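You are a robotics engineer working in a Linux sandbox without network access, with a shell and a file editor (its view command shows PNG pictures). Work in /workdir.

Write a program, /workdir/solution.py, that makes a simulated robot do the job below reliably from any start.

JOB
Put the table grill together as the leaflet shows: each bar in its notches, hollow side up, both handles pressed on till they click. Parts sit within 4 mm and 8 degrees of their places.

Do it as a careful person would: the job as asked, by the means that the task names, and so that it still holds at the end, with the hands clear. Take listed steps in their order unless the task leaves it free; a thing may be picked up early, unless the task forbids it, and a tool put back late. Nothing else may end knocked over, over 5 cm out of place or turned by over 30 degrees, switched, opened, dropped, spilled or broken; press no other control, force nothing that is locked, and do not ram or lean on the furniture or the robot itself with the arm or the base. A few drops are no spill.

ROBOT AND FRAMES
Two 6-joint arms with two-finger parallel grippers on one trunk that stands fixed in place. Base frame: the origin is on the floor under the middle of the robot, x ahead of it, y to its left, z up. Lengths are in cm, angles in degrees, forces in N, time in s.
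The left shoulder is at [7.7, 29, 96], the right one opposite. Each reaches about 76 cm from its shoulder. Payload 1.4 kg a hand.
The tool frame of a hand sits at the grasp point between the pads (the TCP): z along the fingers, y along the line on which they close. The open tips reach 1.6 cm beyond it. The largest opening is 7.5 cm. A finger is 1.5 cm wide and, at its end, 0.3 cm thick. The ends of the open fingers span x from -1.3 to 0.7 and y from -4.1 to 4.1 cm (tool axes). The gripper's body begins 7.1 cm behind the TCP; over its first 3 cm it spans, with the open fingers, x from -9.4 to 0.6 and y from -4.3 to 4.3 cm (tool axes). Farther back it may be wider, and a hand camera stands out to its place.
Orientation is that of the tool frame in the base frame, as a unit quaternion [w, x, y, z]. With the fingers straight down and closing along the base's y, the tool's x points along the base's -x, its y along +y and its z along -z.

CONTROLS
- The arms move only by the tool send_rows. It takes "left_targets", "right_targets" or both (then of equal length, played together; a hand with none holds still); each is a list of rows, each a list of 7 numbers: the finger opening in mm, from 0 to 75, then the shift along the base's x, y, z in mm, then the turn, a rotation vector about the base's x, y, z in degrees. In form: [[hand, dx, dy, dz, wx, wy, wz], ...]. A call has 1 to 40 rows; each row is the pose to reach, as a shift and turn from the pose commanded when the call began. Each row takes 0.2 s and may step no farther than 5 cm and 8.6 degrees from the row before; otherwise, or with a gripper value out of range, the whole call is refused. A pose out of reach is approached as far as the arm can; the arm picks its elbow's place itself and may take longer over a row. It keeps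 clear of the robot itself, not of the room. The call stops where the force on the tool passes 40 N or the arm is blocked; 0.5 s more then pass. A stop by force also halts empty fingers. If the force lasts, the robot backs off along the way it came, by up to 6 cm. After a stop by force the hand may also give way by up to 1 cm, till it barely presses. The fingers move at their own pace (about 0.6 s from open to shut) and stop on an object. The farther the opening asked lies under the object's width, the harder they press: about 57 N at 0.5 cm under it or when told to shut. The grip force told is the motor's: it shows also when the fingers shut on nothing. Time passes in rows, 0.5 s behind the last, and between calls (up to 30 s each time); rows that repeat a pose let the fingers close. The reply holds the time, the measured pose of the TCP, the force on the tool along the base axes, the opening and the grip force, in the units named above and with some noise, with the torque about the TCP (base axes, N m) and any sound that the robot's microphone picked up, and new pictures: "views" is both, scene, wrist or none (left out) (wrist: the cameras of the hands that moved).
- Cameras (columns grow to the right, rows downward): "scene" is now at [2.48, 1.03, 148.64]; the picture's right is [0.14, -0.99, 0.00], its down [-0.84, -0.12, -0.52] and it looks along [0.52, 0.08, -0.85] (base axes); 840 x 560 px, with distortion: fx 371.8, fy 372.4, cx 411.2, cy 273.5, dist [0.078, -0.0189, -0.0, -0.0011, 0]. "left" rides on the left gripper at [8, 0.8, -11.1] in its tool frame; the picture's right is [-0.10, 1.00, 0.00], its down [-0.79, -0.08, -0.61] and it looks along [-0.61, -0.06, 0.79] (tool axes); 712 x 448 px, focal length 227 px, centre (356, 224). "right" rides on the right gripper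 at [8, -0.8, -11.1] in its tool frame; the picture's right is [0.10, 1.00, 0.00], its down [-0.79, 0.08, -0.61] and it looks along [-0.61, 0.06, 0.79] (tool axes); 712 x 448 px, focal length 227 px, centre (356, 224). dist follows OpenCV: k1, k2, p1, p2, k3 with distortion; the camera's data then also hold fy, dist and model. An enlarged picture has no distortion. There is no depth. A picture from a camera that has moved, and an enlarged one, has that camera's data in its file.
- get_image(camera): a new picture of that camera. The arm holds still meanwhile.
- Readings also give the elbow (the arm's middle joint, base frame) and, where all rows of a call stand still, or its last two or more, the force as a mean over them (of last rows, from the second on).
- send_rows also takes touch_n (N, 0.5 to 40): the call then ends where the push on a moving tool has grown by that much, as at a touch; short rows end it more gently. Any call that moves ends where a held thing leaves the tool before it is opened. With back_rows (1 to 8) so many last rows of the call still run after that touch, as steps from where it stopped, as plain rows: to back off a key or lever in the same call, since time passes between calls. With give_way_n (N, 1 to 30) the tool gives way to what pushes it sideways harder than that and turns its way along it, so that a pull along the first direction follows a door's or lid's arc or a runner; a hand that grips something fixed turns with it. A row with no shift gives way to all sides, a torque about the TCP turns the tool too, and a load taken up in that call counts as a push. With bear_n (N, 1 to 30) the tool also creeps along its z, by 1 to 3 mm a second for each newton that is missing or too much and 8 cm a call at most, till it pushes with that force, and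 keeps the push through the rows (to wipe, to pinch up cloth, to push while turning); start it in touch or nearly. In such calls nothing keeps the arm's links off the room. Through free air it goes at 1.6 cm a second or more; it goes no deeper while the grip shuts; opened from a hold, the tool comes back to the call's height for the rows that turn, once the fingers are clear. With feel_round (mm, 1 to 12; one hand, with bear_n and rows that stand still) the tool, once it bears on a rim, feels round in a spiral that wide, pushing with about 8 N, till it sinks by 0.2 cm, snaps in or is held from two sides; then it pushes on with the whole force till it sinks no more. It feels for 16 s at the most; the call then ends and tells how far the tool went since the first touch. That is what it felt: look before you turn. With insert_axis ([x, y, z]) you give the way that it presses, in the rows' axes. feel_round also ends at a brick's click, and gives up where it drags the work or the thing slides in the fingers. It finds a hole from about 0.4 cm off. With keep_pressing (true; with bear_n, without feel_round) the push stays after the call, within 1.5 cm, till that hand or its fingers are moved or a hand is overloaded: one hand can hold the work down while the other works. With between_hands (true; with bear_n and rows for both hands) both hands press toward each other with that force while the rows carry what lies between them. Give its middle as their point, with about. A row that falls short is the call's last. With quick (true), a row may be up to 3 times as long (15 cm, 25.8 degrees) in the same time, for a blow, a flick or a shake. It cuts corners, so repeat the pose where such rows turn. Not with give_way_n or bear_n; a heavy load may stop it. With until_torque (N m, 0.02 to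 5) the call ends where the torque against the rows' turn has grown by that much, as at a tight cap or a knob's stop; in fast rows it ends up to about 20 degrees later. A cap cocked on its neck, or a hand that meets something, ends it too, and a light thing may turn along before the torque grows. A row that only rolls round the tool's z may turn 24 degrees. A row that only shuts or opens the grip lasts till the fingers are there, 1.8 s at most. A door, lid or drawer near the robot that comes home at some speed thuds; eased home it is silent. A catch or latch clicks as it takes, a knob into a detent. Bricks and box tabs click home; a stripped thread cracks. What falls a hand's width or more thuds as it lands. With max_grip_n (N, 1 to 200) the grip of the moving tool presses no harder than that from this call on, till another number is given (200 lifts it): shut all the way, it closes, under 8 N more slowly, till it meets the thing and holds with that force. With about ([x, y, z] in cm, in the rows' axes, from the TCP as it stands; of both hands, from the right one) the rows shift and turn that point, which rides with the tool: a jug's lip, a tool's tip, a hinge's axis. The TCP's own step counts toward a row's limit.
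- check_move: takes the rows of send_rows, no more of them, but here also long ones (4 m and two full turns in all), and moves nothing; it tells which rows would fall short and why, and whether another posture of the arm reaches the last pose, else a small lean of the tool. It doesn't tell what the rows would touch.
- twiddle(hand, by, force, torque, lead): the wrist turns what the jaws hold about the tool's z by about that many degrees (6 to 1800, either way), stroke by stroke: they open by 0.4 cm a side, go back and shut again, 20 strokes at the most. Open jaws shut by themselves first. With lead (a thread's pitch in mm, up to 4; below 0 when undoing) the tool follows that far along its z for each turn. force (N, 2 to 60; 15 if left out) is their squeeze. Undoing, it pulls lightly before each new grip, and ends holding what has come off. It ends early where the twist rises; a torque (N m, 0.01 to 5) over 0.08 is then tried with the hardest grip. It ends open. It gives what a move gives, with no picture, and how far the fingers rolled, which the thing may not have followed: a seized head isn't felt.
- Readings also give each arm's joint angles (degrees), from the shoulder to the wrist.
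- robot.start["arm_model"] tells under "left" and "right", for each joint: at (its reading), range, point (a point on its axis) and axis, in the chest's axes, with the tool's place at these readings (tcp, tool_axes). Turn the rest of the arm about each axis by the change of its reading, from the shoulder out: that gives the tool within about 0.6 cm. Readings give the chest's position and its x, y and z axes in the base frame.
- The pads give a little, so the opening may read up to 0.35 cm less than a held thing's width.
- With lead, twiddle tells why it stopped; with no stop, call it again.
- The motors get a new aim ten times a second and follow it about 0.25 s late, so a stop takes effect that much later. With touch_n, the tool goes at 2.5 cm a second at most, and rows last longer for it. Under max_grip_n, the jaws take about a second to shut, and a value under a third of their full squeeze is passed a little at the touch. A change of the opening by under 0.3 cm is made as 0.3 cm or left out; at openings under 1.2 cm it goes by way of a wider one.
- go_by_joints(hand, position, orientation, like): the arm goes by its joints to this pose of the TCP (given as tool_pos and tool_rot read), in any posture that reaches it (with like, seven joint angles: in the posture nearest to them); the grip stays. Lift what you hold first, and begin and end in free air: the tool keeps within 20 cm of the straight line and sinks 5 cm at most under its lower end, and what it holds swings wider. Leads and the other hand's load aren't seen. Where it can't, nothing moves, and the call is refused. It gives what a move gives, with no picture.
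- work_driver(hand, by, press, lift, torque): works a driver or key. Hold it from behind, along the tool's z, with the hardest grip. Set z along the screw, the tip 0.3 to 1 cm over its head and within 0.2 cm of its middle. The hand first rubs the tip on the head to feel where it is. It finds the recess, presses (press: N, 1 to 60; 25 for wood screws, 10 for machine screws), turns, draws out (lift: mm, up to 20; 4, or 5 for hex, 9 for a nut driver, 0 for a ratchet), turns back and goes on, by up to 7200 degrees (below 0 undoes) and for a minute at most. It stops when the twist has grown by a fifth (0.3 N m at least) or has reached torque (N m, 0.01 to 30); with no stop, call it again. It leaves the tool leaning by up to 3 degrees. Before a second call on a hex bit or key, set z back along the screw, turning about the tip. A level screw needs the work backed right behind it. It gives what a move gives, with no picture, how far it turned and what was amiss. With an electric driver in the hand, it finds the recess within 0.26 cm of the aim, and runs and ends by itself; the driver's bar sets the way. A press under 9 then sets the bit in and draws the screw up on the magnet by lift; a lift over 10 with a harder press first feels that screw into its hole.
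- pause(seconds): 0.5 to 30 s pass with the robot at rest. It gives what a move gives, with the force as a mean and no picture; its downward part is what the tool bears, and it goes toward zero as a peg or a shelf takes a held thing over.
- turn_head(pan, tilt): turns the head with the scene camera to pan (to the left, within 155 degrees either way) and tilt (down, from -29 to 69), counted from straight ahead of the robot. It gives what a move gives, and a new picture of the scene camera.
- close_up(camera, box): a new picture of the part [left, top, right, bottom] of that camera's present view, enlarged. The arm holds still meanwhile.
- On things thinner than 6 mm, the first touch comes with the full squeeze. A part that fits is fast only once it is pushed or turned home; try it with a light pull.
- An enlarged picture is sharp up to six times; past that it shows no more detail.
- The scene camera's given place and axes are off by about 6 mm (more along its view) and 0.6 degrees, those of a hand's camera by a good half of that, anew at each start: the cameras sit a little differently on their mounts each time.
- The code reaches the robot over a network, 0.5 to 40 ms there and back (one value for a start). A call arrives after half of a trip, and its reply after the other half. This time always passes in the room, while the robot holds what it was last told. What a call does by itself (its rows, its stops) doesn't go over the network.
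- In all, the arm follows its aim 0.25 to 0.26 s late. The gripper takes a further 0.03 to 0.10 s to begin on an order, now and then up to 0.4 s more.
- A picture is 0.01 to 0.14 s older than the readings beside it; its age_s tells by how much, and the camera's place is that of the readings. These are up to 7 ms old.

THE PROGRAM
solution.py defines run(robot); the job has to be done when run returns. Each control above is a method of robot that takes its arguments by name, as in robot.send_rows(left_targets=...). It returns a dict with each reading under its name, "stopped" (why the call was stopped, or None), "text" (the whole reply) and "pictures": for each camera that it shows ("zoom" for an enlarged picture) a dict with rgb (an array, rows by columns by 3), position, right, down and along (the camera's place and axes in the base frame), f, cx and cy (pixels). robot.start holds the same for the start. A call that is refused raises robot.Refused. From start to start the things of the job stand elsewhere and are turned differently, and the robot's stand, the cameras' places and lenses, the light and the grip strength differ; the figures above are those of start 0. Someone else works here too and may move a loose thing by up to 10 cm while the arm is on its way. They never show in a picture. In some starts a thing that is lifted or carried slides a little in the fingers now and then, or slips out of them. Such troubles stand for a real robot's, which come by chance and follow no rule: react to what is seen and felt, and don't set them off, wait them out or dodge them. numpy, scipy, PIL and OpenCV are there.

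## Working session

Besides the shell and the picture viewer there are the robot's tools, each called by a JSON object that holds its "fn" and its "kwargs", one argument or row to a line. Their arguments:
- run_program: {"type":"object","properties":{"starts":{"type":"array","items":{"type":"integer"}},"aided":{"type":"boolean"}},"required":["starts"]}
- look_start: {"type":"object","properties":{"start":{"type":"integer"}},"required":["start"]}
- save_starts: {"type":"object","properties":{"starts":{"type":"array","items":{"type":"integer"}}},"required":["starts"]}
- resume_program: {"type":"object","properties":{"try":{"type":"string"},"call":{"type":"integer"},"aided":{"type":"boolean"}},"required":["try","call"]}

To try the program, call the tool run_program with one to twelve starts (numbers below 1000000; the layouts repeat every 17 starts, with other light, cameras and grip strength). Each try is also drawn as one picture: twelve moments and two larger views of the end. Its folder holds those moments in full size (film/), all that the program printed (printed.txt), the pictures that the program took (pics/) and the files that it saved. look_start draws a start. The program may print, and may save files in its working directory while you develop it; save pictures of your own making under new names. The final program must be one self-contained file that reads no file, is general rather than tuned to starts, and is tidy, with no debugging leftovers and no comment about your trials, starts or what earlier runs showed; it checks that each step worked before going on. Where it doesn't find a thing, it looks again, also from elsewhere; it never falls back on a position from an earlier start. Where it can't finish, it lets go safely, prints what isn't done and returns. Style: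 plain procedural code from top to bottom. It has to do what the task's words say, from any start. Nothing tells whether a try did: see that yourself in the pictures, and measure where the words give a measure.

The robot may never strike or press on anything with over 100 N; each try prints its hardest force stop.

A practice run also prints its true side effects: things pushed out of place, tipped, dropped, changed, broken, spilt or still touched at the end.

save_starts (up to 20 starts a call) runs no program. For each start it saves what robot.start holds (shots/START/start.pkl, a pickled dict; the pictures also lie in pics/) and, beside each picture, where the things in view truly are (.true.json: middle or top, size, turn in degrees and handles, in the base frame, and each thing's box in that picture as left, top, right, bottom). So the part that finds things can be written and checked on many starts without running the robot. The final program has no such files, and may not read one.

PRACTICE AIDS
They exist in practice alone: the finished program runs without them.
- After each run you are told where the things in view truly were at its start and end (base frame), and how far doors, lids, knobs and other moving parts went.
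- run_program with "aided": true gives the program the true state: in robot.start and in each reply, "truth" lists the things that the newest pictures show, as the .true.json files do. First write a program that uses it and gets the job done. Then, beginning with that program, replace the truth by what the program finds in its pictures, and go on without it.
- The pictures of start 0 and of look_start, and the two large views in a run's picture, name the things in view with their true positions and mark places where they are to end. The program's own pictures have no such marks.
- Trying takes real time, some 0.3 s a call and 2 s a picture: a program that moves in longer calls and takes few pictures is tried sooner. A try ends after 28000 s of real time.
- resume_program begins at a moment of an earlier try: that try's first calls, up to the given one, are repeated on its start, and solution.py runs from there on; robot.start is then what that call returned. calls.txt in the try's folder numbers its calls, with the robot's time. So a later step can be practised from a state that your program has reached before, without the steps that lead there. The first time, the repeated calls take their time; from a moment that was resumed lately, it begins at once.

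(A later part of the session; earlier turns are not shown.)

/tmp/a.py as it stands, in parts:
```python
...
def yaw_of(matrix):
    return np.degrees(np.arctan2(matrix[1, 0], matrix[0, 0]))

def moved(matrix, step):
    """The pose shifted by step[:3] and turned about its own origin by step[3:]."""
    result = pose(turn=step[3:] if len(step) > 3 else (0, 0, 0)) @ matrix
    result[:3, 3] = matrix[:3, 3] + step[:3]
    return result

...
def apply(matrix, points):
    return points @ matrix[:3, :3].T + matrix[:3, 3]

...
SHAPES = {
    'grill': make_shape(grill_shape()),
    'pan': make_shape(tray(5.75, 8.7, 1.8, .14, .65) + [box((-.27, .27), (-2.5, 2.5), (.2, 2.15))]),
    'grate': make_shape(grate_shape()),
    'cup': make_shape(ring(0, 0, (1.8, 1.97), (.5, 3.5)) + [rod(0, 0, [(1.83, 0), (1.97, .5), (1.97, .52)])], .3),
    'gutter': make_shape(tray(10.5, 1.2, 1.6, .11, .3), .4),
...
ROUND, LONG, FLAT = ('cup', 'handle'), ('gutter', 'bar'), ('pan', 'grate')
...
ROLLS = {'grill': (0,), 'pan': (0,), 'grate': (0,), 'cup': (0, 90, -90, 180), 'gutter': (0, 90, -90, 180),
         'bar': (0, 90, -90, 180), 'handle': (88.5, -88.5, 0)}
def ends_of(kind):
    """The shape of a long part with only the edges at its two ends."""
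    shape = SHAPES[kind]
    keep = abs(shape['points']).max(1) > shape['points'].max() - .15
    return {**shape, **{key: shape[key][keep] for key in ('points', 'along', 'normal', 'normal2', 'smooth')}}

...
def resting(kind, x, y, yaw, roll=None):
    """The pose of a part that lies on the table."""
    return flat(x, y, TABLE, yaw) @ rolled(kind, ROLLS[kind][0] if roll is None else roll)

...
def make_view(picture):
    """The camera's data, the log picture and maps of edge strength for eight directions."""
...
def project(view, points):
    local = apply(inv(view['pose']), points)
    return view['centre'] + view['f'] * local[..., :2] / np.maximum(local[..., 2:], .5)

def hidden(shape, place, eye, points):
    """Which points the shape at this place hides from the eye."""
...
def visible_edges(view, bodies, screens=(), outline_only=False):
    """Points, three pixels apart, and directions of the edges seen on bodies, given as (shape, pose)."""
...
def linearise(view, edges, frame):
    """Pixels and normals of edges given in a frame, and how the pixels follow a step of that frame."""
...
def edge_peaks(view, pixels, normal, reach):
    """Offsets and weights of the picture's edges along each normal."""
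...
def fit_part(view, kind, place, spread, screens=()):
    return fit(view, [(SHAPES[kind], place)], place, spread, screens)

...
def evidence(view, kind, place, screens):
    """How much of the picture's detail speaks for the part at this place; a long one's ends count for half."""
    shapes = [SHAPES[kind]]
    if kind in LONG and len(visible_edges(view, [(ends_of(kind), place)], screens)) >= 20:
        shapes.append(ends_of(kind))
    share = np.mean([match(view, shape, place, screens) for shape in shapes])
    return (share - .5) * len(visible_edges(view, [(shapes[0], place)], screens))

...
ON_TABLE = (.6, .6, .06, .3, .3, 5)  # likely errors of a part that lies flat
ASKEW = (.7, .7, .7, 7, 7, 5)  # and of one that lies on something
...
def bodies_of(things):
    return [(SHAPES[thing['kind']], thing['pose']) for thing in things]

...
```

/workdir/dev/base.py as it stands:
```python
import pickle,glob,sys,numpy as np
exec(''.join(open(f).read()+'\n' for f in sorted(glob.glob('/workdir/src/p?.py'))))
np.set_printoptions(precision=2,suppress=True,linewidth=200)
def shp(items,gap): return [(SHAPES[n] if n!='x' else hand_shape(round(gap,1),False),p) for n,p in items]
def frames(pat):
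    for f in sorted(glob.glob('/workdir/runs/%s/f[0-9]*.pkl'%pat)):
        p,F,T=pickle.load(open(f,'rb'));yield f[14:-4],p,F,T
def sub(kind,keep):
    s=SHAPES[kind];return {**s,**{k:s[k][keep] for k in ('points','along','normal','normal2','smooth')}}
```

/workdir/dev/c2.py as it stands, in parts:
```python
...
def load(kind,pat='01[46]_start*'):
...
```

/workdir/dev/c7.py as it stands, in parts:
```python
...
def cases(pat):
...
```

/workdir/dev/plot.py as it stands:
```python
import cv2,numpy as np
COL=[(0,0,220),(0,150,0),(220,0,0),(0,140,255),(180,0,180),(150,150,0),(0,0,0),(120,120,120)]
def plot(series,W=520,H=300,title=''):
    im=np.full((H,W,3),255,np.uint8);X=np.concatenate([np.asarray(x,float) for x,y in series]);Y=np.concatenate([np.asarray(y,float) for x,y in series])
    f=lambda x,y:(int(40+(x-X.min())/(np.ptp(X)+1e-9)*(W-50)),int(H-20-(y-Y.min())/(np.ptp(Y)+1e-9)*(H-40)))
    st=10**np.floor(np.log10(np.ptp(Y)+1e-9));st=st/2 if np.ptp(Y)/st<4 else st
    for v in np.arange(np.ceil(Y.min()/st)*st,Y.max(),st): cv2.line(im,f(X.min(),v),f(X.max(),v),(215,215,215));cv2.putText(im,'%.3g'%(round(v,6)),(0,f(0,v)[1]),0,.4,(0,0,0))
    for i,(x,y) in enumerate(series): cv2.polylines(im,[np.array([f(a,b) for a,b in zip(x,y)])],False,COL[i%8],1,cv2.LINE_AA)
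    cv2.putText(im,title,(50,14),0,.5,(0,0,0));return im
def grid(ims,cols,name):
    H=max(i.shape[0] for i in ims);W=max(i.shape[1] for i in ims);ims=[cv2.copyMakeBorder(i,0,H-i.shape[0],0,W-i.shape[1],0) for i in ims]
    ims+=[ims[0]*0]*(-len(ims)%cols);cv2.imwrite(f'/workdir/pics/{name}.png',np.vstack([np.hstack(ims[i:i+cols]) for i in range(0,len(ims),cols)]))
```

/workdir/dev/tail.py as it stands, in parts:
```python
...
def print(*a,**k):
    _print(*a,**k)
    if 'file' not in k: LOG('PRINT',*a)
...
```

```bash
cd /workdir; cat dev/c7.py; cat dev/tail.py; cat dev/x_drop.py; cat mk.sh; ls runs | tail -8; ls runs/*019_start8 | head -40
```

```text
exec(open('/workdir/dev/base.py').read())
from plot import grid
def cases(pat):
    seen=set()
    for f in sorted(glob.glob('/workdir/runs/%s/z*.pkl'%pat)):
        p,cam,t,others,T=pickle.load(open(f,'rb'));m=apply(t['pose'],SHAPES[t['kind']]['middle'])
        u=min([u for u in T if u['name'].split()[-1]==t['kind']],key=lambda u:norm(u['centre']-m),default=None)
        key=(f[:-9],t['kind'],u and tuple(u['centre']))
        if key in seen or not u: continue
        seen.add(key);v=make_view(p);v['pose']=cam
        yield f[14:-4],v,p,t,others,u,norm(u['centre']-m)
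if __name__=='__main__':
  ims=[]
  for n,v,p,t,others,u,d in cases('017*'):
    k=t['kind'];sc=bodies_of(others);R={}
    for s in lies(k,t['pose']):
        P,score=fit_part(v,k,s,ON_TABLE,sc);r=int(round(np.degrees(np.arctan2(s[2,1],s[2,2]))))
        N=len(visible_edges(v,[(SHAPES[k],P)],sc));e=(match(v,ends_of(k),P,sc),len(visible_edges(v,[(ends_of(k),P)],sc))) if k in LONG else (0,0)
        if r not in R or score>R[r][0]: R[r]=(score,N,*e)
    if k!='bar' or u['tilt']>5 or len(ims)<3:
        print(n,k,u['tilt'],'%.1f'%d,' | '.join('%d: %.2f %d'%(r,*x[:2])+(' e%.2f %d'%x[2:] if x[3] else '') for r,x in R.items()))
        c=project(v,np.array(u['centre'])).astype(int);h=int(v['f']/norm(u['centre']-v['pose'][:3,3])*(SHAPES[k]['radius']+1))
        im=cv2.resize(cv2.getRectSubPix(p['rgb'][:,:,::-1].copy(),(2*h,2*h),tuple(map(float,c))),(300,300));cv2.putText(im,n[4:]+' %d'%u['tilt'],(5,18),0,.6,(0,255,255),2);ims.append(im)
  grid(ims,6,'o1')
# ---- practice only
import time as _t, pickle as _pk
_L=open('log.txt','w');_S={'n':0,'view':None,'t0':_t.time(),'t':0,'truth':None}
np.set_printoptions(precision=2,suppress=True,linewidth=200)
def LOG(*a): print('%4d %4d'%(_t.time()-_S['t0'],_S['t']),*a,file=_L,flush=True)
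def _name(shape): return next((k for k,v in SHAPES.items() if v is shape),'x')
def _flush():
    v=_S['view']
    if v is not None and v.get('_items'):
        sc=2 if v['size'][0]<900 else 1
        im=np.clip(np.exp(v['image'])-20,0,255);im=(255*(im/255)**.65).astype(np.uint8)[:,:,::-1];im=cv2.resize(im,None,fx=sc,fy=sc,interpolation=cv2.INTER_CUBIC)
        for px,col in v['_items']:
            for u,w in px: cv2.circle(im,(int(round(((u+.5)*sc-.5)*8)),int(round(((w+.5)*sc-.5)*8))),7,col,-1,cv2.LINE_AA,3)
        cv2.imwrite('v%03d.jpg'%v['_n'],im,[cv2.IMWRITE_JPEG_QUALITY,88])
_mv=make_view
def make_view(p):
    v=_mv(p);v['_p']=dict(p,rgb=np.uint8(p['rgb']));v['_f']=[];v['_n']=_S['n'];v['_items']=[];_S['view']=v;return v
_fit=fit
def fit(view,bodies,frame,spread,screens=(),rough=True,outline_only=False):
    f,s=_fit(view,bodies,frame,spread,screens,rough,outline_only)
    if not _S.get('quiet') and not np.any(spread): LOG('  v%03d match'%view['_n'],_name(bodies[0][0]),'%.2f'%s)
    elif not _S.get('quiet'):
        _S['view']=view;view['_f'].append(dict(cam=view['pose'],bodies=[(_name(a),b) for a,b in bodies],frame=frame,spread=spread,screens=[(_name(a),b) for a,b in screens],out=f,score=s,gap=_S.get('gap')));_pk.dump((view['_p'],view['_f'],_S['truth']),open('f%03d.pkl'%view['_n'],'wb'))
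        ch=f@inv(frame);e=visible_edges(view,[(a,ch@b) for a,b in bodies],screens,outline_only)
        LOG('  v%03d fit'%view['_n'],_name(bodies[0][0]),len(bodies),'%.2f'%s,len(e),step_between(frame,f))
        if s>.3: view['_items'].append((project(view,e[:,:3]),(0,0,255) if _name(bodies[0][0])=='grill' else (0,255,0)));_S['view']=view;_flush()
    return f,s
_fot=find_on_table
def find_on_table(view,layers,things,fallen):
    _S['quiet']=1;n=len(things);m=missing(things)
    if not fallen and _S.get('keep'): _pk.dump((view['_p'],view['pose'],things,_S['truth']),open('s%03d.pkl'%view['_n'],'wb'))
    _fot(view,layers,things,fallen);_S['quiet']=0
    if not m: return
    view['_items']+=[(project(view,visible_edges(view,bodies_of([t]))[:,:3]),(255,255,0)) for t in things[n:]];_S['view']=view;_flush()
    LOG('FALLEN' if fallen else 'table',' '.join('%s(%.0f,%.0f,%.0f%s)'%(t['kind'][:3],*t['pose'][:2,3],yaw_of(t['pose']),' r%.0f'%_roll(t['pose']) if abs(_roll(t['pose']))>5 else '') for t in things[:1]+things[n:]),'MISSING' if missing(things) else '',*missing(things))
def _desc(T):
    y,l,p=Rotation.from_matrix(T[:3,:3]).as_euler('ZXY',degrees=True);return '(%.1f %.1f %.1f y%d t%d l%d)'%(*T[:3,3],round(y),round(180-p%360),round(l))
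_pm=plan_move
def plan_move(world,thing,goal,*a):
    L=_pm(world,thing,goal,*a)
    LOG('PLAN',thing['kind'],'%.1f'%L['cost'],*((L['arm']['name'],_desc(L['take']),_desc(L['leave']),'stopover'*int(L['stopover'])) if np.isfinite(L['cost']) else ()));return L
_gl=glide
def glide(robot,arm,joints,*a,**k):
    goal=carried(arm,joints);b=step_between(carried(arm),goal);q=arm['joints'];_gl(robot,arm,joints,*a,**k);LOG('    glide',b[:3],'left',step_between(carried(arm),goal)[:3],'want',joints-q,'short',joints-arm['joints'])
_tr=travel
def travel(robot,arm,*w,**k):
    _tr(robot,arm,*w,**k);LOG('   travel',_desc(w[-1]),step_between(true_pose(arm),w[-1]),'q',arm['joints'].round())
_sf=set_fingers
def set_fingers(robot,arm,o):
    _sf(robot,arm,o);LOG('  fingers',o,arm['gap'],_S['last'][arm['name']+'_grasp_force'])
_lo=locate
def locate(arm,*a):
    p=true_pose(arm);_S['gap']=arm['gap'];r=_lo(arm,*a);_D.append(dict(t='loc',arm=arm['name'],q=arm['joints'],pose=true_pose(arm),n=_S['n'],k=len(a[2])));LOG('   locate',step_between(p,true_pose(arm)),'err',arm['error']);return r
_D=[]
_dr=drive
def drive(robot,arm,path,free=True):
    q,c,x=arm['joints'],arm['command'],arm['extra'].copy();_dr(robot,arm,path,free)
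    _D.append(dict(t='drv',arm=arm['name'],q0=q,c0=c,path=np.array(path),x=x,hold=arm['hold'],m=arm['motors'],q=arm['joints'],free=free,load=arm['load'] and arm['load']['kind'],n=_S['n'],F=_S['last'][arm['name']+'_ft_force']))
def _cmp(k,P,grill):
    T=_S['truth']
    if T and any(t['name']=='table grill' for t in T):
        g=[t for t in T if t['name']=='table grill'][0];G=flat(*g['centre'][:2],TABLE,g['yaw']+90)@flat(2.45,0,0)
        c=apply(inv(grill)@P,np.array([0,0,{'pan':1.075,'grate':1.15,'cup':1.75,'gutter':.8,'bar':1.06,'handle':0}[k]]))
        u=min([(norm(apply(inv(G),np.array(t['centre']))-c),i) for i,t in enumerate(T) if t['name'].split()[-1]==k],default=None)
        if u: t=T[u[1]];return 'est %s est-true %s yaw %.0f/%.0f tilt %.0f/%.0f'%(c,c-apply(inv(G),np.array(t['centre'])),(yaw_of(inv(grill)@P)+45)%90-45,(t['yaw']-g['yaw']+45)%90-45,np.degrees(np.arccos(min(1,P[2,2]))),t['tilt'])
    return 'est %s tilt %.0f'%((inv(grill)@P)[:3,3],np.degrees(np.arccos(min(1,P[2,2]))))
_ll=look_at_load
def look_at_load(robot,arm,lm,*a):
    h=arm['hold'];_ll(robot,arm,lm,*a);LOG('  LOAD',_S['n'],_cmp(arm['load']['kind'],carried(arm),lm[0]['pose']),'slid %.1f %.0f'%(norm(step_between(h,arm['hold'])[:3]),norm(step_between(h,arm['hold'])[3:])))
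_sw=sits_well
def sits_well(robot,arm,thing,goal,lm):
    r=_sw(robot,arm,thing,goal,lm);LOG('  SITS',r,_S['n'],thing['kind'],_cmp(thing['kind'],thing['pose'],lm[0]['pose']),'%.2f %.2f'%tuple(f['score'] for f in _S['view']['_f'][-2:]));return r
_pd=push_down
def push_down(robot,arm,f):
    a=carried(arm)[:3,3];_pd(robot,arm,f);LOG('  PUSH',f,a,carried(arm)[:3,3]-a,'clicked'*arm['clicked'])
_pa=plan_access
def plan_access(w,t):
    y=_pa(w,t);LOG('ACCESS',*(('%.1f'%y['cost'],[_desc(x) for x in y['path'][::max(1,len(y['path'])-1)]],[(b['kind'],b['pose'][:2,3]) for b in y['blockers']]) if y else ()));return y
def _roll(P): return np.degrees(np.arctan2(P[2,1],P[2,2]))
def _true(t):
    T=[u for u in _S['truth'] or [] if u['name'].split()[-1]==t['kind']];u=min(T,key=lambda u:norm(u['centre']-t['pose'][:3,3]),default=None)
    return u and (u['centre'],u['tilt'])
_fh=inspect
def inspect(robot,w,t):
    a=t['pose'];_S['quiet']=1;_S['lk']=[];r=_fh(robot,w,t);_S['quiet']=0;v=_S['view']
    _pk.dump((v['_p'],w['head']['pose'],dict(t,pose=a),all_but(w['things'],t),_S['truth']),open('z%03d.pkl'%v['_n'],'wb'))
    v['_items'].append((project(v,visible_edges(v,bodies_of([t]))[:,:3]),(255,255,0)));_flush()
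    LOG('  INSPECT',v['_n'],t['kind'],t['pose'][:3,3],'roll %.0f -> %.0f'%(_roll(a),_roll(t['pose'])),_true(t),*['%.0f:%.0f'%x for x in sorted(_S['lk'],key=lambda x:-x[1])[:6]]);return r
_lk=evidence
def evidence(view,kind,place,screens):
    r=_lk(view,kind,place,screens);_S.setdefault('lk',[]).append((_roll(place),r));return r
_lg=let_go
def let_go(arm):
    c=carried(arm);t=_lg(arm);LOG('  LETGO',t['kind'],c[:3,3]);return t
_wo=way_out
def way_out(w,a):
    r=_wo(w,a)
    if r: LOG('  WAYOUT',step_between(true_pose(a),r[-1])[:3])
    return r
_lw=lower
def lower(robot,arm,goal,nudge,lm):
    r=_lw(robot,arm,goal,nudge,lm);LOG('  LOWER',r,arm['load']['kind'],nudge[:2],step_between(goal,carried(arm)));return r
_print=print
def print(*a,**k):
    _print(*a,**k)
    if 'file' not in k: LOG('PRINT',*a)
class _R:
    def __init__(s,r): s.r=r;s.start=r.start;s.Refused=r.Refused
    def __getattr__(s,n):
        f=getattr(s.r,n)
        def g(*a,**k):
            r=f(*a,**k);_S['n']+=1;_S['t']=r.get('t',_S['t']);_S['last']=r
            if 'truth' in r and n in('get_image','turn_head'): _S['truth']=r['truth']
            x=[l for l in r['text'].split('\n') if any(w in l for w in('sound','click','thud','heard'))]
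            if x or r.get('stopped'): LOG('  ##',_S['n'],r.get('stopped'),*x)
            if _S.get('verbose') and n=='send_rows':
                h='left' if 'left_targets' in k else 'right';LOG('    ',_S['n'],r[h+'_tool_pos'],r[h+'_ft_force'],r[h+'_joint angles'],r[h+'_opening'])
            return r
        return g
_adv=advance
def advance(robot,world,slot):
    LOG('=== slot',slot,SLOTS[slot][0],'call',_S['n']);_pk.dump(world|{'head':{k:v for k,v in world['head'].items() if k in('pose','f','centre','size')}},open('w%03d.pkl'%_S['n'],'wb'));return _adv(robot,world,slot)
_run=run
def run(robot):
    try: _run(_R(robot))
    finally: _pk.dump(_D,open('D.pkl','wb'))
    LOG('END')
# practice: let parts fall on purpose, to try the recovery
_S['keep']=1;_dropped=set();_only=[2,3,4,5,10];_RR=np.random.default_rng(int(_t.time()*1000)%100000)
_os=open_slots
def open_slots(world): return [s for s in _os(world) if s in _only]
_mv2=move
def move(robot,world,thing,leg,slot):
    if slot in _dropped or leg['stopover']: return _mv2(robot,world,thing,leg,slot)
    _dropped.add(slot);arm=leg['arm'];pick(robot,world,thing,leg);k=thing['kind'];P=carried(arm)
    for _ in range(300):
        roll=_RR.choice([-1,1])*(_RR.uniform(70,85) if k!='handle' else _RR.uniform(40,90))
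        Q=moved(P,(_RR.uniform(-2,4),_RR.uniform(-3,3),3 if k in ROUND else 5,0,0,_RR.uniform(-60,60)))@pose(turn=(roll,0,0));T=Q@inv(arm['hold'])
        l=Rotation.from_matrix(T[:3,:3]).as_euler('ZXY',degrees=True)[1]
        if abs(l)<82 and reach_cost(arm,T,5)+room_cost(T,7.5,solid_points(world,thing))<3: break
    else: LOG('PRINT no drop');return lay_down(robot,world,arm,arm['origin'])
    approach(robot,world,arm,T);let_go(arm);set_fingers(robot,arm,6);LOG('PRINT dropped on purpose',k,roll)
#!/bin/bash
# usage: mk.sh [extra python lines]
cd /workdir; for f in src/p?.py; do cat $f; echo; echo; done | cat -s > /tmp/a.py; python - <<'P'
import glob
open('/workdir/solution.py','w').write('\n\n\n'.join(open(f).read().strip('\n') for f in sorted(glob.glob('/workdir/src/p?.py')))+'\n')
P
if [ "$1" != final ]; then cat dev/tail.py >> solution.py; echo -e "$1" >> solution.py; fi
python -m py_compile solution.py && wc -l solution.py
017_start12
017_start15
017_start8
018_start12
019_start11
019_start16
019_start3
019_start8
D.pkl
calls.txt
f005.pkl
f009.pkl
f012.pkl
f014.pkl
f020.pkl
f029.pkl
f033.pkl
f035.pkl
f041.pkl
f044.pkl
f048.pkl
f053.pkl
f059.pkl
f063.pkl
f066.pkl
f068.pkl
f074.pkl
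f084.pkl
f088.pkl
f091.pkl
f102.pkl
f107.pkl
f109.pkl
f116.pkl
f129.pkl
f133.pkl
f135.pkl
f142.pkl
f145.pkl
f151.pkl
f161.pkl
f168.pkl
f172.pkl
f174.pkl
f181.pkl
f184.pkl
f188.pkl
f199.pkl
```

```bash
cd /workdir/dev; cat > c8.py <<'E'
exec(open('/workdir/dev/base.py').read())
from c7 import cases
from plot import grid
ims=[]
for n,v,p,t,others,u,d in cases('019*'):
    k=t['kind']
    if k!='gutter': continue
    print(n,u['tilt'],'%.1f'%d)
    c=project(v,np.array(u['centre'])).astype(int);h=int(v['f']/norm(u['centre']-v['pose'][:3,3])*(SHAPES[k]['radius']+1))
    im=cv2.resize(cv2.getRectSubPix(p['rgb'][:,:,::-1].copy(),(2*h,2*h),tuple(map(float,c))),(500,500));cv2.putText(im,n[4:]+' %d'%u['tilt'],(5,18),0,.6,(0,255,255),2);ims.append(im)
grid(ims[:12],4,'o1')
E
python c8.py
```

```text
019_start11/z058 0 1.5
019_start11/z083 0 1.6
019_start16/z061 0 0.8
019_start16/z084 0 0.8
019_start3/z061 0 0.1
019_start3/z084 0 0.1
019_start8/z060 0 1.2
019_start8/z085 90 24.2
019_start8/z130 180 1.3
019_start8/z169 180 1.3
019_start8/z245 180 1.4
019_start8/z311 180 1.3
```

View /workdir/pics/o1.png

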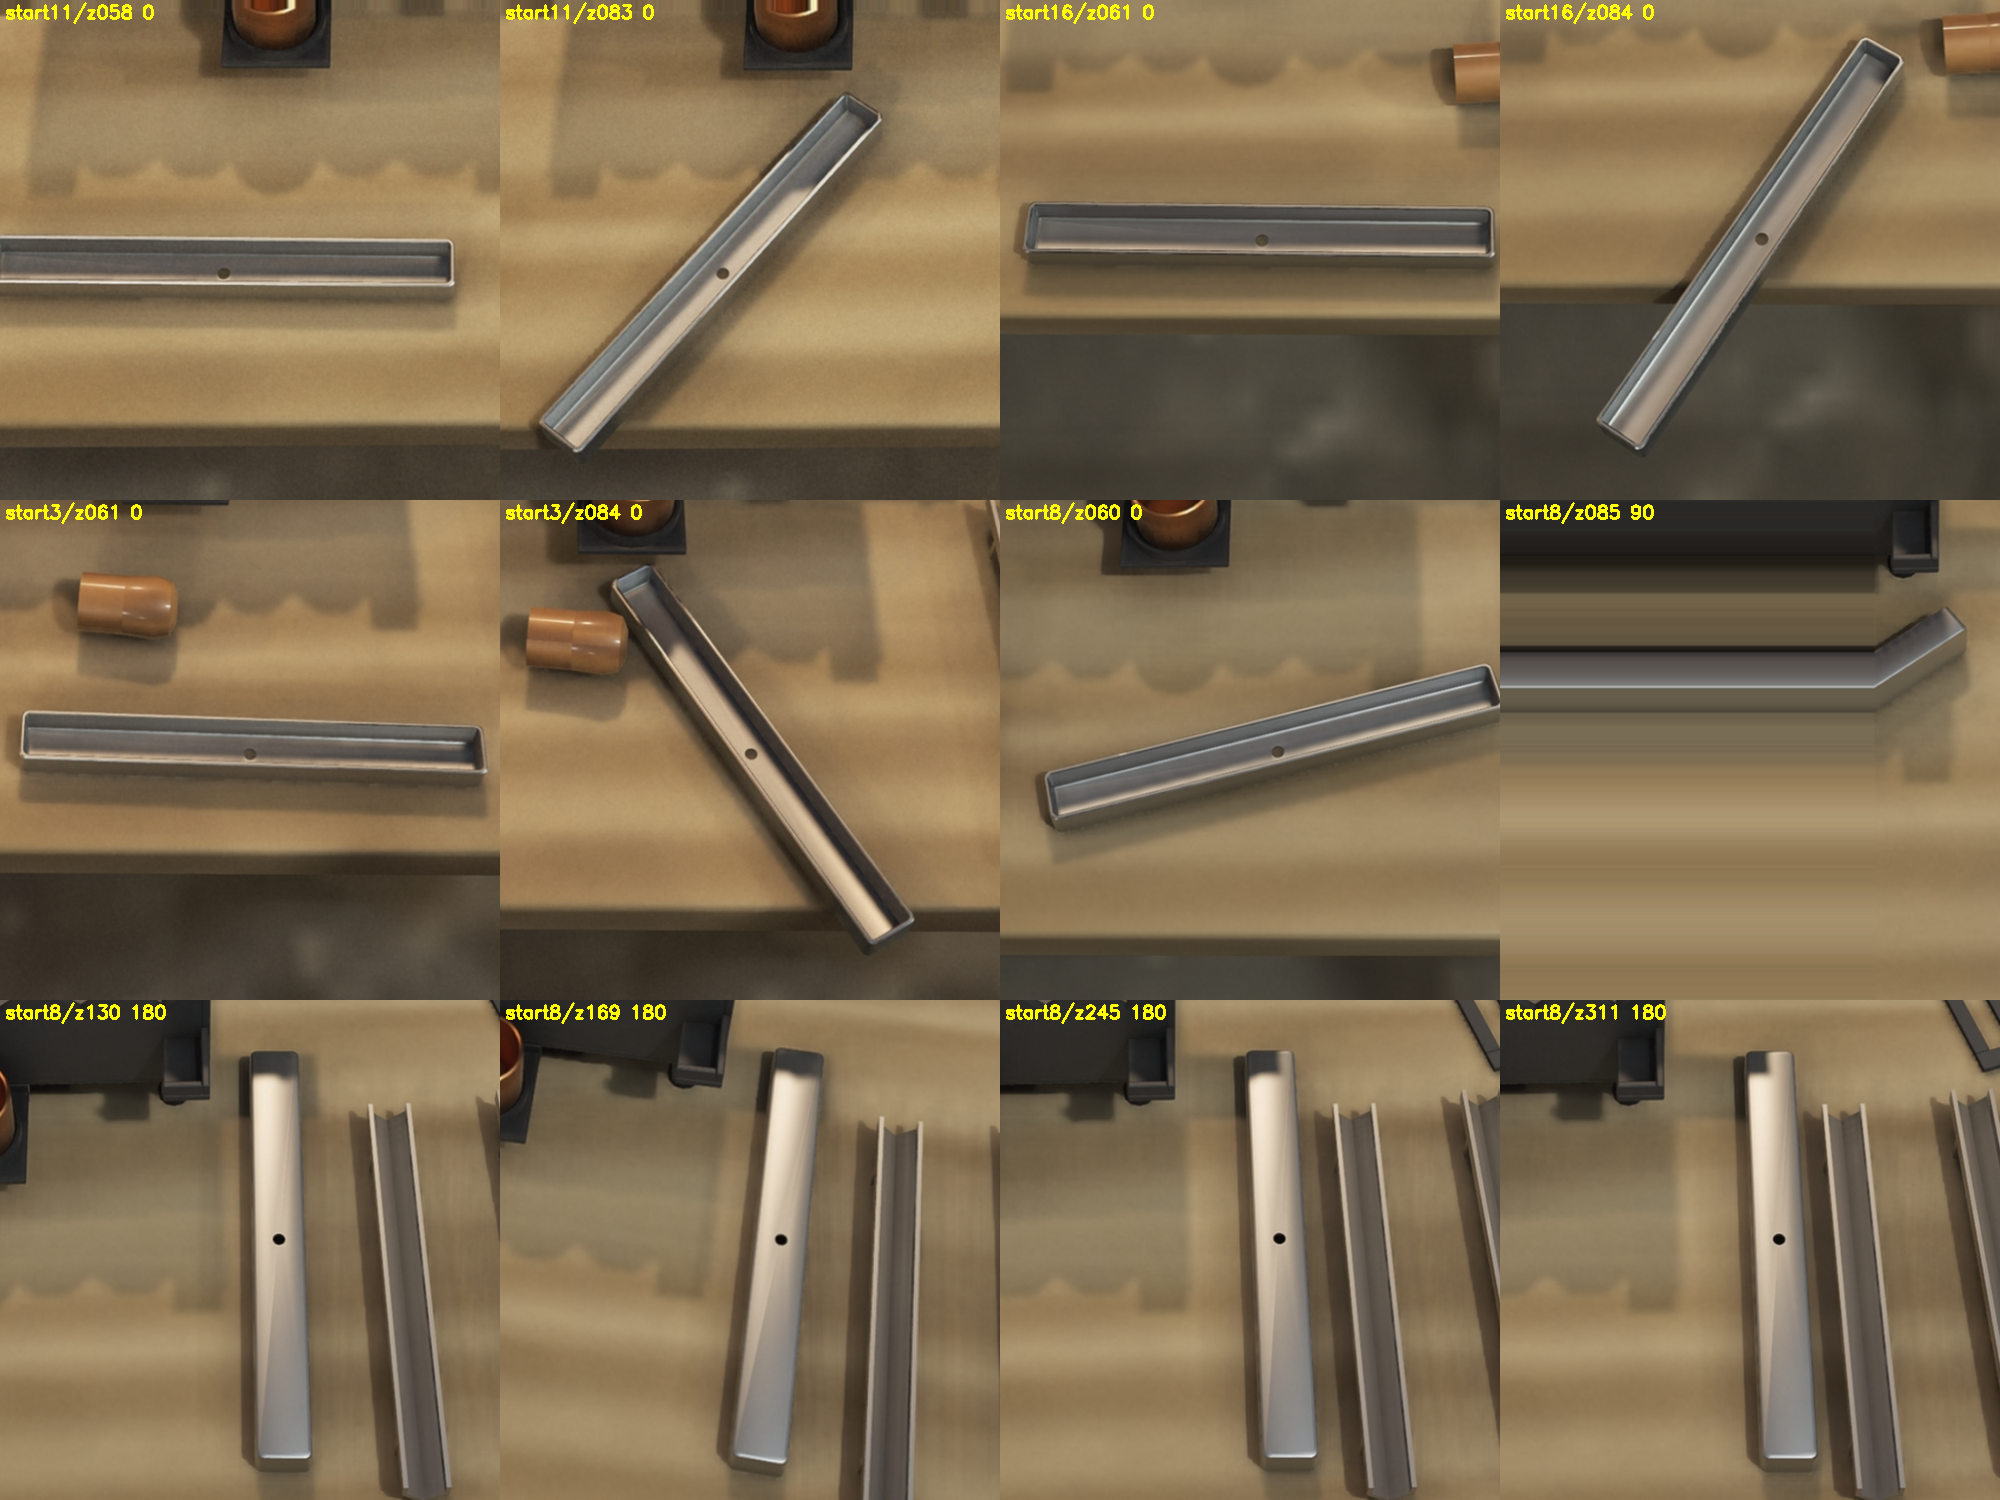

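```bash
cd /workdir/dev; cat base.py | head -20; cat > c9.py <<'E'
exec(open('/workdir/dev/base.py').read())
import sys
from multiprocessing import Pool
from scipy.spatial.distance import cdist
def shares(view,shape,place,screens):
    edges=visible_edges(view,[(shape,place)],screens)
    if len(edges)<20: return np.zeros(1),np.ones(1)*1e-6
    pixels,normal,_=linearise(view,edges,np.eye(4))
    offsets,strengths=edge_peaks(view,pixels,normal,3)
    total=(strengths*np.exp(-.5*(offsets/.8)**2)).sum(1)
    w=2.5/np.exp(-.5*cdist(pixels,pixels,'sqeuclidean')/9).sum(1)
    return total/(total+.15),w
def ev2(view,kind,place,screens):
    s,w=shares(view,SHAPES[kind],place,screens);sh=[np.average(s,weights=w)]
    if kind in LONG:
        s2,w2=shares(view,ends_of(kind),place,screens)
        if len(s2)>1: sh.append(np.average(s2,weights=w2))
    return (np.mean(sh)-.5)*w.sum(),(sh[0]-.5)*w.sum(),(np.mean(sh)-.6)*w.sum()
def one(f):
    p,cam,t,others,T=pickle.load(open(f,'rb'));m=apply(t['pose'],SHAPES[t['kind']]['middle']);kind=t['kind']
    u=min([u for u in T if u['name'].split()[-1]==kind],key=lambda u:norm(u['centre']-m),default=None)
    v=make_view(p);v['pose']=cam;screens=bodies_of(others);place=t['pose']
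    x,y,_=m
    starts=[resting(kind,x,y,yaw_of(place)+turn,roll) for roll in ROLLS[kind] for turn in (range(0,180,30) if kind in ROUND and roll%180 else [0])]
    tries=[(s,ON_TABLE,1) for s in starts]+[(moved(s,(0,0,1)),ASKEW,.7) for s in starts if kind not in ROUND]
    fits=[(fit_part(v,kind,s,sp,screens)[0],tr) for s,sp,tr in tries]
    R=np.array([[np.degrees(np.arctan2(P[2,1],P[2,2])),tr*evidence(v,kind,P,screens),*(tr*np.array(ev2(v,kind,P,screens)))] for P,tr in fits])
    def top(c):
        o=R[np.argsort(-R[:,c])];b=[r for r in o if abs((r[0]-o[0,0]+180)%360-180)>40]
        return '%4.0f:%3.0f %4.0f:%3.0f'%(o[0,0],o[0,c],b[0][0],b[0][c])
    return f[14:-4],kind,u and u['tilt'],u and round(norm(u['centre']-m),1),' | '.join(top(c) for c in (1,2,3,4))
if __name__=='__main__':
    fs=sorted(glob.glob('/workdir/runs/01[7-9]*/z*.pkl'))
    seen=set();use=[]
    for f in fs:
        p,cam,t,others,T=pickle.load(open(f,'rb'))
        if 'middle' not in SHAPES[t['kind']] or (f[14:17]!='019' and t['kind']=='gutter'): continue
        key=(f[:-9],t['kind'],tuple(t['pose'][:2,3].round(0)))
        if key not in seen: seen.add(key);use.append(f)
    R=Pool(4).map(one,use)
    for r in sorted(R,key=lambda r:(r[1],r[2] or 0)): print(*r)
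E
nproc; time python c9.py; grep -h -A1 -E "PLAN gutter" /workdir/runs/01[0-9]*/log.txt | head -0; for f in /workdir/runs/0{1[0-9]}*/log.txt; do :; done; cat /workdir/runs/0*/log.txt 2>/dev/null | grep -E "fingers 0 0\.[0-9]" | awk '{print $5}' | sort | uniq -c
```

```text
import pickle,glob,sys,numpy as np
exec(''.join(open(f).read()+'\n' for f in sorted(glob.glob('/workdir/src/p?.py'))))
np.set_printoptions(precision=2,suppress=True,linewidth=200)
def shp(items,gap): return [(SHAPES[n] if n!='x' else hand_shape(round(gap,1),False),p) for n,p in items]
def frames(pat):
    for f in sorted(glob.glob('/workdir/runs/%s/f[0-9]*.pkl'%pat)):
        p,F,T=pickle.load(open(f,'rb'));yield f[14:-4],p,F,T
def sub(kind,keep):
    s=SHAPES[kind];return {**s,**{k:s[k][keep] for k in ('points','along','normal','normal2','smooth')}}
2
017_start1/z006 bar 0 0.9   -0:174   97: 10 |   -0:123   97: -4 |   -0:133   95: 67 |   -0: 60   97:-37
017_start1/z007 bar 0 0.8    1:212  -97:-17 |    1:144  -97:-11 |    1:158  -97: 48 |    1: 78  -97:-44
017_start1/z008 bar 0 0.7   -1:200  -86: -2 |   -1:152  -86: 10 |   -1:213  -86: 56 |   -1: 73  -86:-25
017_start1/z009 bar 0 0.9    1:201 -179:-18 |    1:158 -179:  5 |    1:178 -179: 94 |    1: 80 -159:-50
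017_start1/z010 bar 0 0.8   -1:178  -99:-28 |   -1:146  179:-14 |   -1:190  179: 72 |   -1: 68  -99:-52
017_start1/z011 bar 0 0.7   -1: 95 -112:-53 |   -1: 85 -112:-33 |   -1:111  178: 25 |   -1: 17 -112:-69
017_start1/z041 bar 0 0.8   -1:154  159:-16 |   -1:130  159:-11 |   -1:189  179: 71 |   -1: 52  159:-48
017_start1/z063 bar 0 1.0   -0:175  -78:-31 |   -0:114   97:-31 |   -0:116   97: 40 |   -0: 51   97:-63
017_start12/z006 bar 0 1.6   -0:231   98:  7 |   -0:152   98:  1 |   -0:189   98: 65 |   -0: 86   98:-32
017_start12/z007 bar 0 1.5    1:191 -179:  0 |    1:147 -179: 19 |    1:207 -179:116 |    1: 69 -179:-45
017_start12/z008 bar 0 1.5    2:269  179: 13 |    2:198  179: 28 |    2:236  179:100 |    2:121  179:-39
017_start12/z009 bar 0 1.6   -1:224  168:-36 |   -1:169  168:-18 |   -1:195  168: 67 |   -1: 90  -93:-60
017_start12/z010 bar 0 1.5    1:271  -61: 77 |    1:189  -61: 40 |    1:240  -61: 98 |    1:113  -61:-12
017_start12/z011 bar 0 1.6    2:247   90:  6 |    2:180 -161:  1 |    2:206  179: 71 |    2:104 -161:-36
017_start15/z006 bar 0 0.2    1:224 -104:  0 |    1:151 -104: -8 |    1:185  -90: 41 |    1: 82 -104:-41
017_start15/z007 bar 0 0.2   -1:166  -88:-26 |   -1:133  -88: -9 |   -1:188  -88: 49 |   -1: 54  -88:-44
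017_start15/z008 bar 0 0.2   -1:165 -104:-37 |   -1:131 -104:-33 |   -1:158 -104: -7 |   -1: 56 -104:-68
017_start15/z009 bar 0 0.3    1:152 -179:-28 |    1: 74 -179:-17 |    6: 64 -179: 26 |    1: 17 -179:-49
017_start15/z010 bar 0 0.2    1:260 -162:  1 |    1:194 -162: 13 |    1:193 -162: 71 |    1:115 -162:-26
017_start15/z011 bar 0 0.3   -1:141  -81: -4 |   -1:111  -81:  5 |   -1:163  -81: 53 |   -1: 32  -81:-31
017_start15/z044 bar 0 0.3   -1:179   89:-38 |   -1: 91   89:-26 |   -1: 72   90: 26 |   -1: 34   89:-58
017_start8/z006 bar 0 1.3    1:239  -97: 28 |    1:156  -97:  8 |    1:150  -95: 64 |    1: 92  -97:-25
017_start8/z007 bar 0 1.3   -1:187  -87: 25 |   -1:146  -87: 33 |   -1:205  -89: 63 |   -1: 67  -87: -2
017_start8/z008 bar 0 1.3   -1:152  -96:  2 |   -1:120  180:  6 |   -1:203  180:103 |   -1: 43  -96:-37
017_start8/z009 bar 0 1.3    1:253 -102:  6 |    1:175 -102:  5 |    1:215 -162: 78 |    1:104 -102:-29
017_start8/z010 bar 0 1.3    1:278   70: -5 |    1:200   70: -1 |    1:216 -165: 67 |    1:127   70:-41
017_start8/z011 bar 0 1.3    1:282 -180:  9 |    1:201 -180: 17 |    1:219 -180:123 |    1:124 -180:-27
019_start11/z119 bar 0 1.3   -0:187   98:-20 |   -0:118   98:-18 |   -0:113   93: 46 |   -0: 52   98:-51
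019_start11/z144 bar 0 1.4    1:268 -171: -9 |    1:204 -171:  5 |    1:239 -171: 38 |    1:123 -171:-38
019_start11/z174 bar 0 1.3    1:283 -161:  3 |    1:197 -161: 14 |    1:211 -161: 64 |    1:127 -161:-28
019_start11/z223 bar 0 1.4   -1:181  -94:-11 |   -1:101 -166: -5 |   -1: 97 -166: 41 |   -1: 40 -166:-41
019_start16/z119 bar 0 0.9   -1:248  155:  3 |   -1:194  155:  4 |   -1:210  155: 24 |   -1:116  155:-33
019_start16/z173 bar 0 0.9   -1:250   98: 21 |   -1:161   98:  7 |   -1:196   98: 67 |   -1: 96   98:-25
019_start16/z219 bar 0 1.0    1:289   75: -9 |    1:213 -105:-12 |    1:234 -105: 55 |    1:137 -105:-46
019_start3/z122 bar 0 0.2   -1:171  174:-30 |   -1:144 -125:-12 |   -1:183 -125: 53 |   -1: 63 -125:-55
019_start3/z142 bar 0 0.1    1:252 -102:-10 |    1:203 -102: -5 |    1:250 -102: 75 |    1:123  102:-51
019_start3/z170 bar 0 0.1    1:245 -159: 13 |    1:183 -159: 11 |    1:208 -179: 95 |    1:104 -159:-26
019_start3/z189 bar 0 0.1   -1:192  163: 31 |   -1:139  163: 29 |   -1:169  163: 53 |   -1: 79  163: -3
017_start1/z043 bar 90 0.9   91:235  -82: 20 |   91:148  -82: 19 |   91:162  -82: 45 |   91: 88  -82:-15
017_start12/z036 bar 90 1.5   90:253  -89: 74 |   90:147  -89: 49 |   90:161  -89: 75 |   90: 92  -86:  4
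017_start12/z068 bar 90 1.3  -91:327   90: -3 |  -91:194   90: -8 |  -91:213   90: 46 |  -91:120   91:-57
017_start8/z087 bar 90 0.6  -91:262   18: 29 |  -91:166   18: 15 |  -91:171   18: 51 |  -91:103  113:-28
019_start11/z143 bar 90 1.4   90:187 -170: 74 |   90:133 -170: 47 |   90:145 -170: 73 |   90: 77 -170:  8
019_start16/z194 bar 90 0.5  -91:316   10: 21 |  -91:187   10: -6 |  -91:206 -180: 36 |  -91:111   10:-57
017_start8/z046 bar 180 1.3 -180:195  119: 84 | -180:161  119: 64 | -180:156  119: 61 | -180:103  119: 27
017_start1/z128 cup 0 0.9    0: 93  180: 40 |    0: 79  180: 39 |    0: 79  180: 39 |    0: 41  180: 16
017_start1/z185 cup 0 83.2   90:-60  180:-82 |   90:-57  -90:-62 |   90:-57  -90:-62 |   90:-86  -90:-89
017_start12/z151 cup 0 1.6   -0: 99 -180: 40 |   -0: 85 -180: 36 |   -0: 85 -180: 36 |   -0: 43 -180:  9
017_start15/z107 cup 0 0.4    0: 83 -180: 23 |    0: 71 -180: 22 |    0: 71 -180: 22 |    0: 29 -180: -4
017_start8/z156 cup 0 1.3   -1: 89  180: 28 |   -1: 76  180: 27 |   -1: 76  180: 27 |   -1: 34  180: -0
019_start11/z006 cup 0 1.6    0: 85  180: 44 |    0: 76  180: 39 |    0: 76  180: 39 |    0: 32  180: 11
019_start11/z029 cup 0 1.6    0: 91  180: 40 |    0: 77  180: 37 |    0: 77  180: 37 |    0: 35  180: 10
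019_start16/z006 cup 0 0.9    0: 81  180: 33 |    0: 67  180: 30 |    0: 67  180: 30 |    0: 24  180:  3
019_start16/z030 cup 0 0.9    0: 78  180: 29 |    0: 64  180: 27 |    0: 64  180: 27 |    0: 23  180:  1
019_start3/z006 cup 0 0.1   -0: 83 -180: 41 |   -0: 73 -180: 36 |   -0: 73 -180: 36 |   -0: 30 -180:  9
019_start3/z030 cup 0 0.2   -0: 92 -179: 25 |   -0: 81 -179: 24 |   -0: 81 -179: 24 |   -0: 37 -179: -5
019_start8/z006 cup 0 1.3   -1: 68  180: 18 |   -1: 57  180: 16 |   -1: 57  180: 16 |   -1: 15  180:-10
019_start8/z030 cup 0 1.4   -0: 72  180: 24 |   -0: 62  180: 21 |   -0: 62  180: 21 |   -0: 18  180: -7
017_start1/z154 cup 90 1.2  -90: 67   89: 47 |  -90: 45   89: 44 |  -90: 45   89: 44 |   89: 20  -90: 18
017_start12/z181 cup 90 1.7  -89:121   92: 36 |  -89:103   92: 37 |  -89:103   92: 37 |  -89: 64   92:  8
017_start15/z139 cup 90 0.2  -90:115   91: 37 |  -90: 98   91: 39 |  -90: 98   91: 39 |  -90: 60   91: 10
017_start15/z143 cup 90 0.5  -90:110   91: 36 |  -90: 93   91: 37 |  -90: 93   91: 37 |  -90: 56   91:  8
017_start8/z181 cup 91 1.3   90: 73  -90: 43 |   90: 27  -90: 19 |   90: 27  -90: 19 |   90:  4  -90: -4
017_start8/z208 cup 180 1.3  180: 82   -0:-48 |  180: 72   -0:-42 |  180: 72   -0:-42 |  180: 47   90:-69
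019_start11/z058 gutter 0 1.5    2:205 -109:143 |    2:107 -179: 96 |    2:109 -179:100 |   71: 60    2: 54
019_start11/z083 gutter 0 1.6    1:186 -180:105 |    1: 91 -180: 87 |  -91: 96    1: 82 | -180: 39    1: 38
019_start16/z061 gutter 0 0.8    0:229 -180:144 |    0:133 -180:127 |    0:130 -180:118 |    0: 83 -180: 82
019_start16/z084 gutter 0 0.8   -0:252   74:166 |   -0:138  180:117 |   -0:123  -91:114 |   -0: 89  180: 73
019_start3/z061 gutter 0 0.1    0:222  180:124 |    0:120  180:116 |    0:105  180:104 |  180: 69    0: 68
019_start3/z084 gutter 0 0.1   -0:171  179: 99 |   -0:101  179: 86 |   -0:120  179:109 |   -0: 48  179: 38
019_start8/z060 gutter 0 1.2    1:221 -180:138 |    1:125 -180:121 |    1:105 -180:100 | -180: 74    1: 74
019_start8/z085 gutter 90 24.2 -102: 44  169:  1 | -102: 28  169:  3 |  -92: 91   88: 91 | -102: 13  169:-16
019_start8/z103 gutter 90 1.3  -90:121   27:108 |  -90: 73   90: 71 |   90:100  -90: 94 |  -90: 31   90: 29
019_start8/z130 gutter 180 1.3   -0:149  179: 97 |  179: 68   -0: 67 |   -0: 72  179: 53 |  179: 36   -0: 29
019_start8/z169 gutter 180 1.3   -0:130 -179: 76 |   -0: 59 -179: 47 |   -0: 55  178: 25 |   -0: 27 -179: 18
019_start8/z245 gutter 180 1.4   -1:110  179: 84 |  179: 65   -1: 52 |  179: 75   -1: 63 |  179: 32   -1: 13
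019_start3/z251 handle 0 0.1   -0: 63  -88:-65 |   -0: 56  -88:-60 |   -0: 56  -88:-60 |   -0: 34  -88:-84
017_start8/z216 handle 88 1.2   89: 63  -89:  9 |   89: 60  -89: 11 |   89: 60  -89: 11 |   89: 30  -89:-16
017_start8/z217 handle 88 1.3   89: 63  -89: -0 |   89: 59  -89:  3 |   89: 59  -89:  3 |   89: 27  -89:-25
019_start11/z252 handle 88 1.7   88: 59  -89:-12 |   88: 58  -89: -8 |   88: 58  -89: -8 |   88: 30  -89:-39
019_start11/z279 handle 88 1.4   88: 47  -88:-23 |   88: 43  -88:-22 |   88: 43  -88:-22 |   88: 17  -88:-52
019_start11/z302 handle 88 1.4   88: 64  -89:  3 |   88: 61  -89:  3 |   88: 61  -89:  3 |   88: 32  -89:-23
019_start16/z248 handle 88 1.0   88: 40  -89: -4 |   88: 33  -89: -2 |   88: 33  -89: -2 |   88: 10  -89:-27
019_start16/z272 handle 88 1.0   88: 59  -89: -6 |   88: 56  -89: -3 |   88: 56  -89: -3 |   88: 30  -89:-32
019_start3/z225 handle 88 0.2   89: 52  -89:-10 |   89: 46  -89: -6 |   89: 46  -89: -6 |   89: 20  -89:-32
     21 0.0
      2 0.09
      4 0.1
      2 0.2
     10 0.22
     10 0.23
      1 0.24
      1 0.96
      3 0.97
      2 0.98
real	1m21.930s
user	2m41.364s
sys	0m0.964s
```

```bash
cd /workdir/dev; grep -B3 -E "fingers 0 0\.(09|1) " /workdir/runs/0*/log.txt | grep -E "fingers 0 0|PLAN" | cut -c14-110 | head; grep -c -E "fingers 0 0\.0 " /workdir/runs/0*/log.txt | grep -v ":0"; cat > c10.py <<'E'
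exec(open('/workdir/dev/base.py').read())
from plot import grid
def drain(view,place):
    if hidden(SHAPES['gutter'],place,view['pose'][:3,3],apply(place,np.array([(0,0,-.05),(0,0,.25)]))).all(): return np.nan
    spots=np.array([(x,0,.1) for x in np.arange(-.2,.21,.05)])[:,None]+[(0,0,0),(.55,0,0),(-.55,0,0)]
    c=cv2.remap(view['image'],np.float32(project(view,apply(place,spots))),None,cv2.INTER_LINEAR)
    return norm(c[:,1:]-c[:,:1],axis=2).min(1).max()
ims=[]
for f in sorted(glob.glob('/workdir/runs/019*/z*.pkl')):
    p,cam,t,others,T=pickle.load(open(f,'rb'));m=apply(t['pose'],SHAPES[t['kind']]['middle']);kind=t['kind']
    if kind!='gutter': continue
    u=min([u for u in T if u['name'].split()[-1]==kind],key=lambda u:norm(u['centre']-m),default=None)
    v=make_view(p);v['pose']=cam;screens=bodies_of(others);place=t['pose'];x,y,_=m
    fits=[fit_part(v,kind,resting(kind,x,y,yaw_of(place),roll),ON_TABLE,screens)[0] for roll in ROLLS[kind]]
    print(f[14:-4],u and u['tilt'],*['%d: %3.0f %.2f |'%(r,evidence(v,kind,P,screens),drain(v,P)) for r,P in zip(ROLLS[kind],fits)])
    if 'z103' in f: cv2.imwrite('/workdir/pics/o1.png',p['rgb'][:,:,::-1])
E
python c10.py
```

```text
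/019_start11/log.txt: 341  237   fingers 0 0.1 58.3
/019_start11/log.txt: 404  281   fingers 0 0.1 57.9
/019_start16/log.txt: 364  246   fingers 0 0.09 58.0
/019_start16/log.txt: 419  287   fingers 0 0.09 58.2
/019_start3/log.txt: 355  235   fingers 0 0.1 54.8
/019_start3/log.txt: 409  274   fingers 0 0.1 55.0
/workdir/runs/014_start1/log.txt:8
/workdir/runs/014_start9/log.txt:5
/workdir/runs/019_start8/log.txt:8
019_start11/z058 0 0: 206 0.97 | 90:  28 0.03 | -90: -16 nan | 180: 118 0.03 |
019_start11/z083 0 0: 186 1.58 | 90:  31 0.04 | -90:  56 nan | 180: 107 0.03 |
019_start16/z061 0 0: 231 0.44 | 90:  47 0.01 | -90:  38 nan | 180: 144 0.02 |
019_start16/z084 0 0: 252 1.32 | 90:  65 0.03 | -90: 116 nan | 180: 144 0.06 |
019_start3/z061 0 0: 224 0.59 | 90:  21 0.06 | -90:  59 nan | 180: 127 0.09 |
019_start3/z084 0 0: 173 1.54 | 90:  56 0.04 | -90:  -3 nan | 180:  92 0.01 |
019_start8/z060 0 0: 223 0.75 | 90:  13 0.01 | -90:  14 nan | 180: 139 0.04 |
019_start8/z085 90 0: -96 0.01 | 90: -66 0.02 | -90: -72 nan | 180: -41 0.02 |
019_start8/z103 90 0:  -4 0.02 | 90:  80 0.51 | -90: 123 nan | 180: -11 0.01 |
019_start8/z130 180 0: 150 0.04 | 90: -45 0.02 | -90:  11 0.03 | 180:  98 3.32 |
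019_start8/z169 180 0: 129 0.04 | 90: -32 0.03 | -90:  28 0.03 | 180:  84 3.35 |
019_start8/z207 None 0: 116 0.04 | 90:  -4 0.03 | -90:  36 0.03 | 180:  66 3.33 |
019_start8/z245 180 0: 109 0.04 | 90: -45 0.03 | -90: -10 0.03 | 180:  84 3.33 |
019_start8/z285 None 0: 137 0.03 | 90: -51 0.01 | -90:  -3 0.03 | 180:  62 3.31 |
019_start8/z311 180 0: 148 0.03 | 90: -36 0.02 | -90:  15 0.03 | 180: 103 3.34 |
019_start8/z340 None 0: 126 0.05 | 90: -70 0.02 | -90:  -5 0.03 | 180:  98 3.34 |
```

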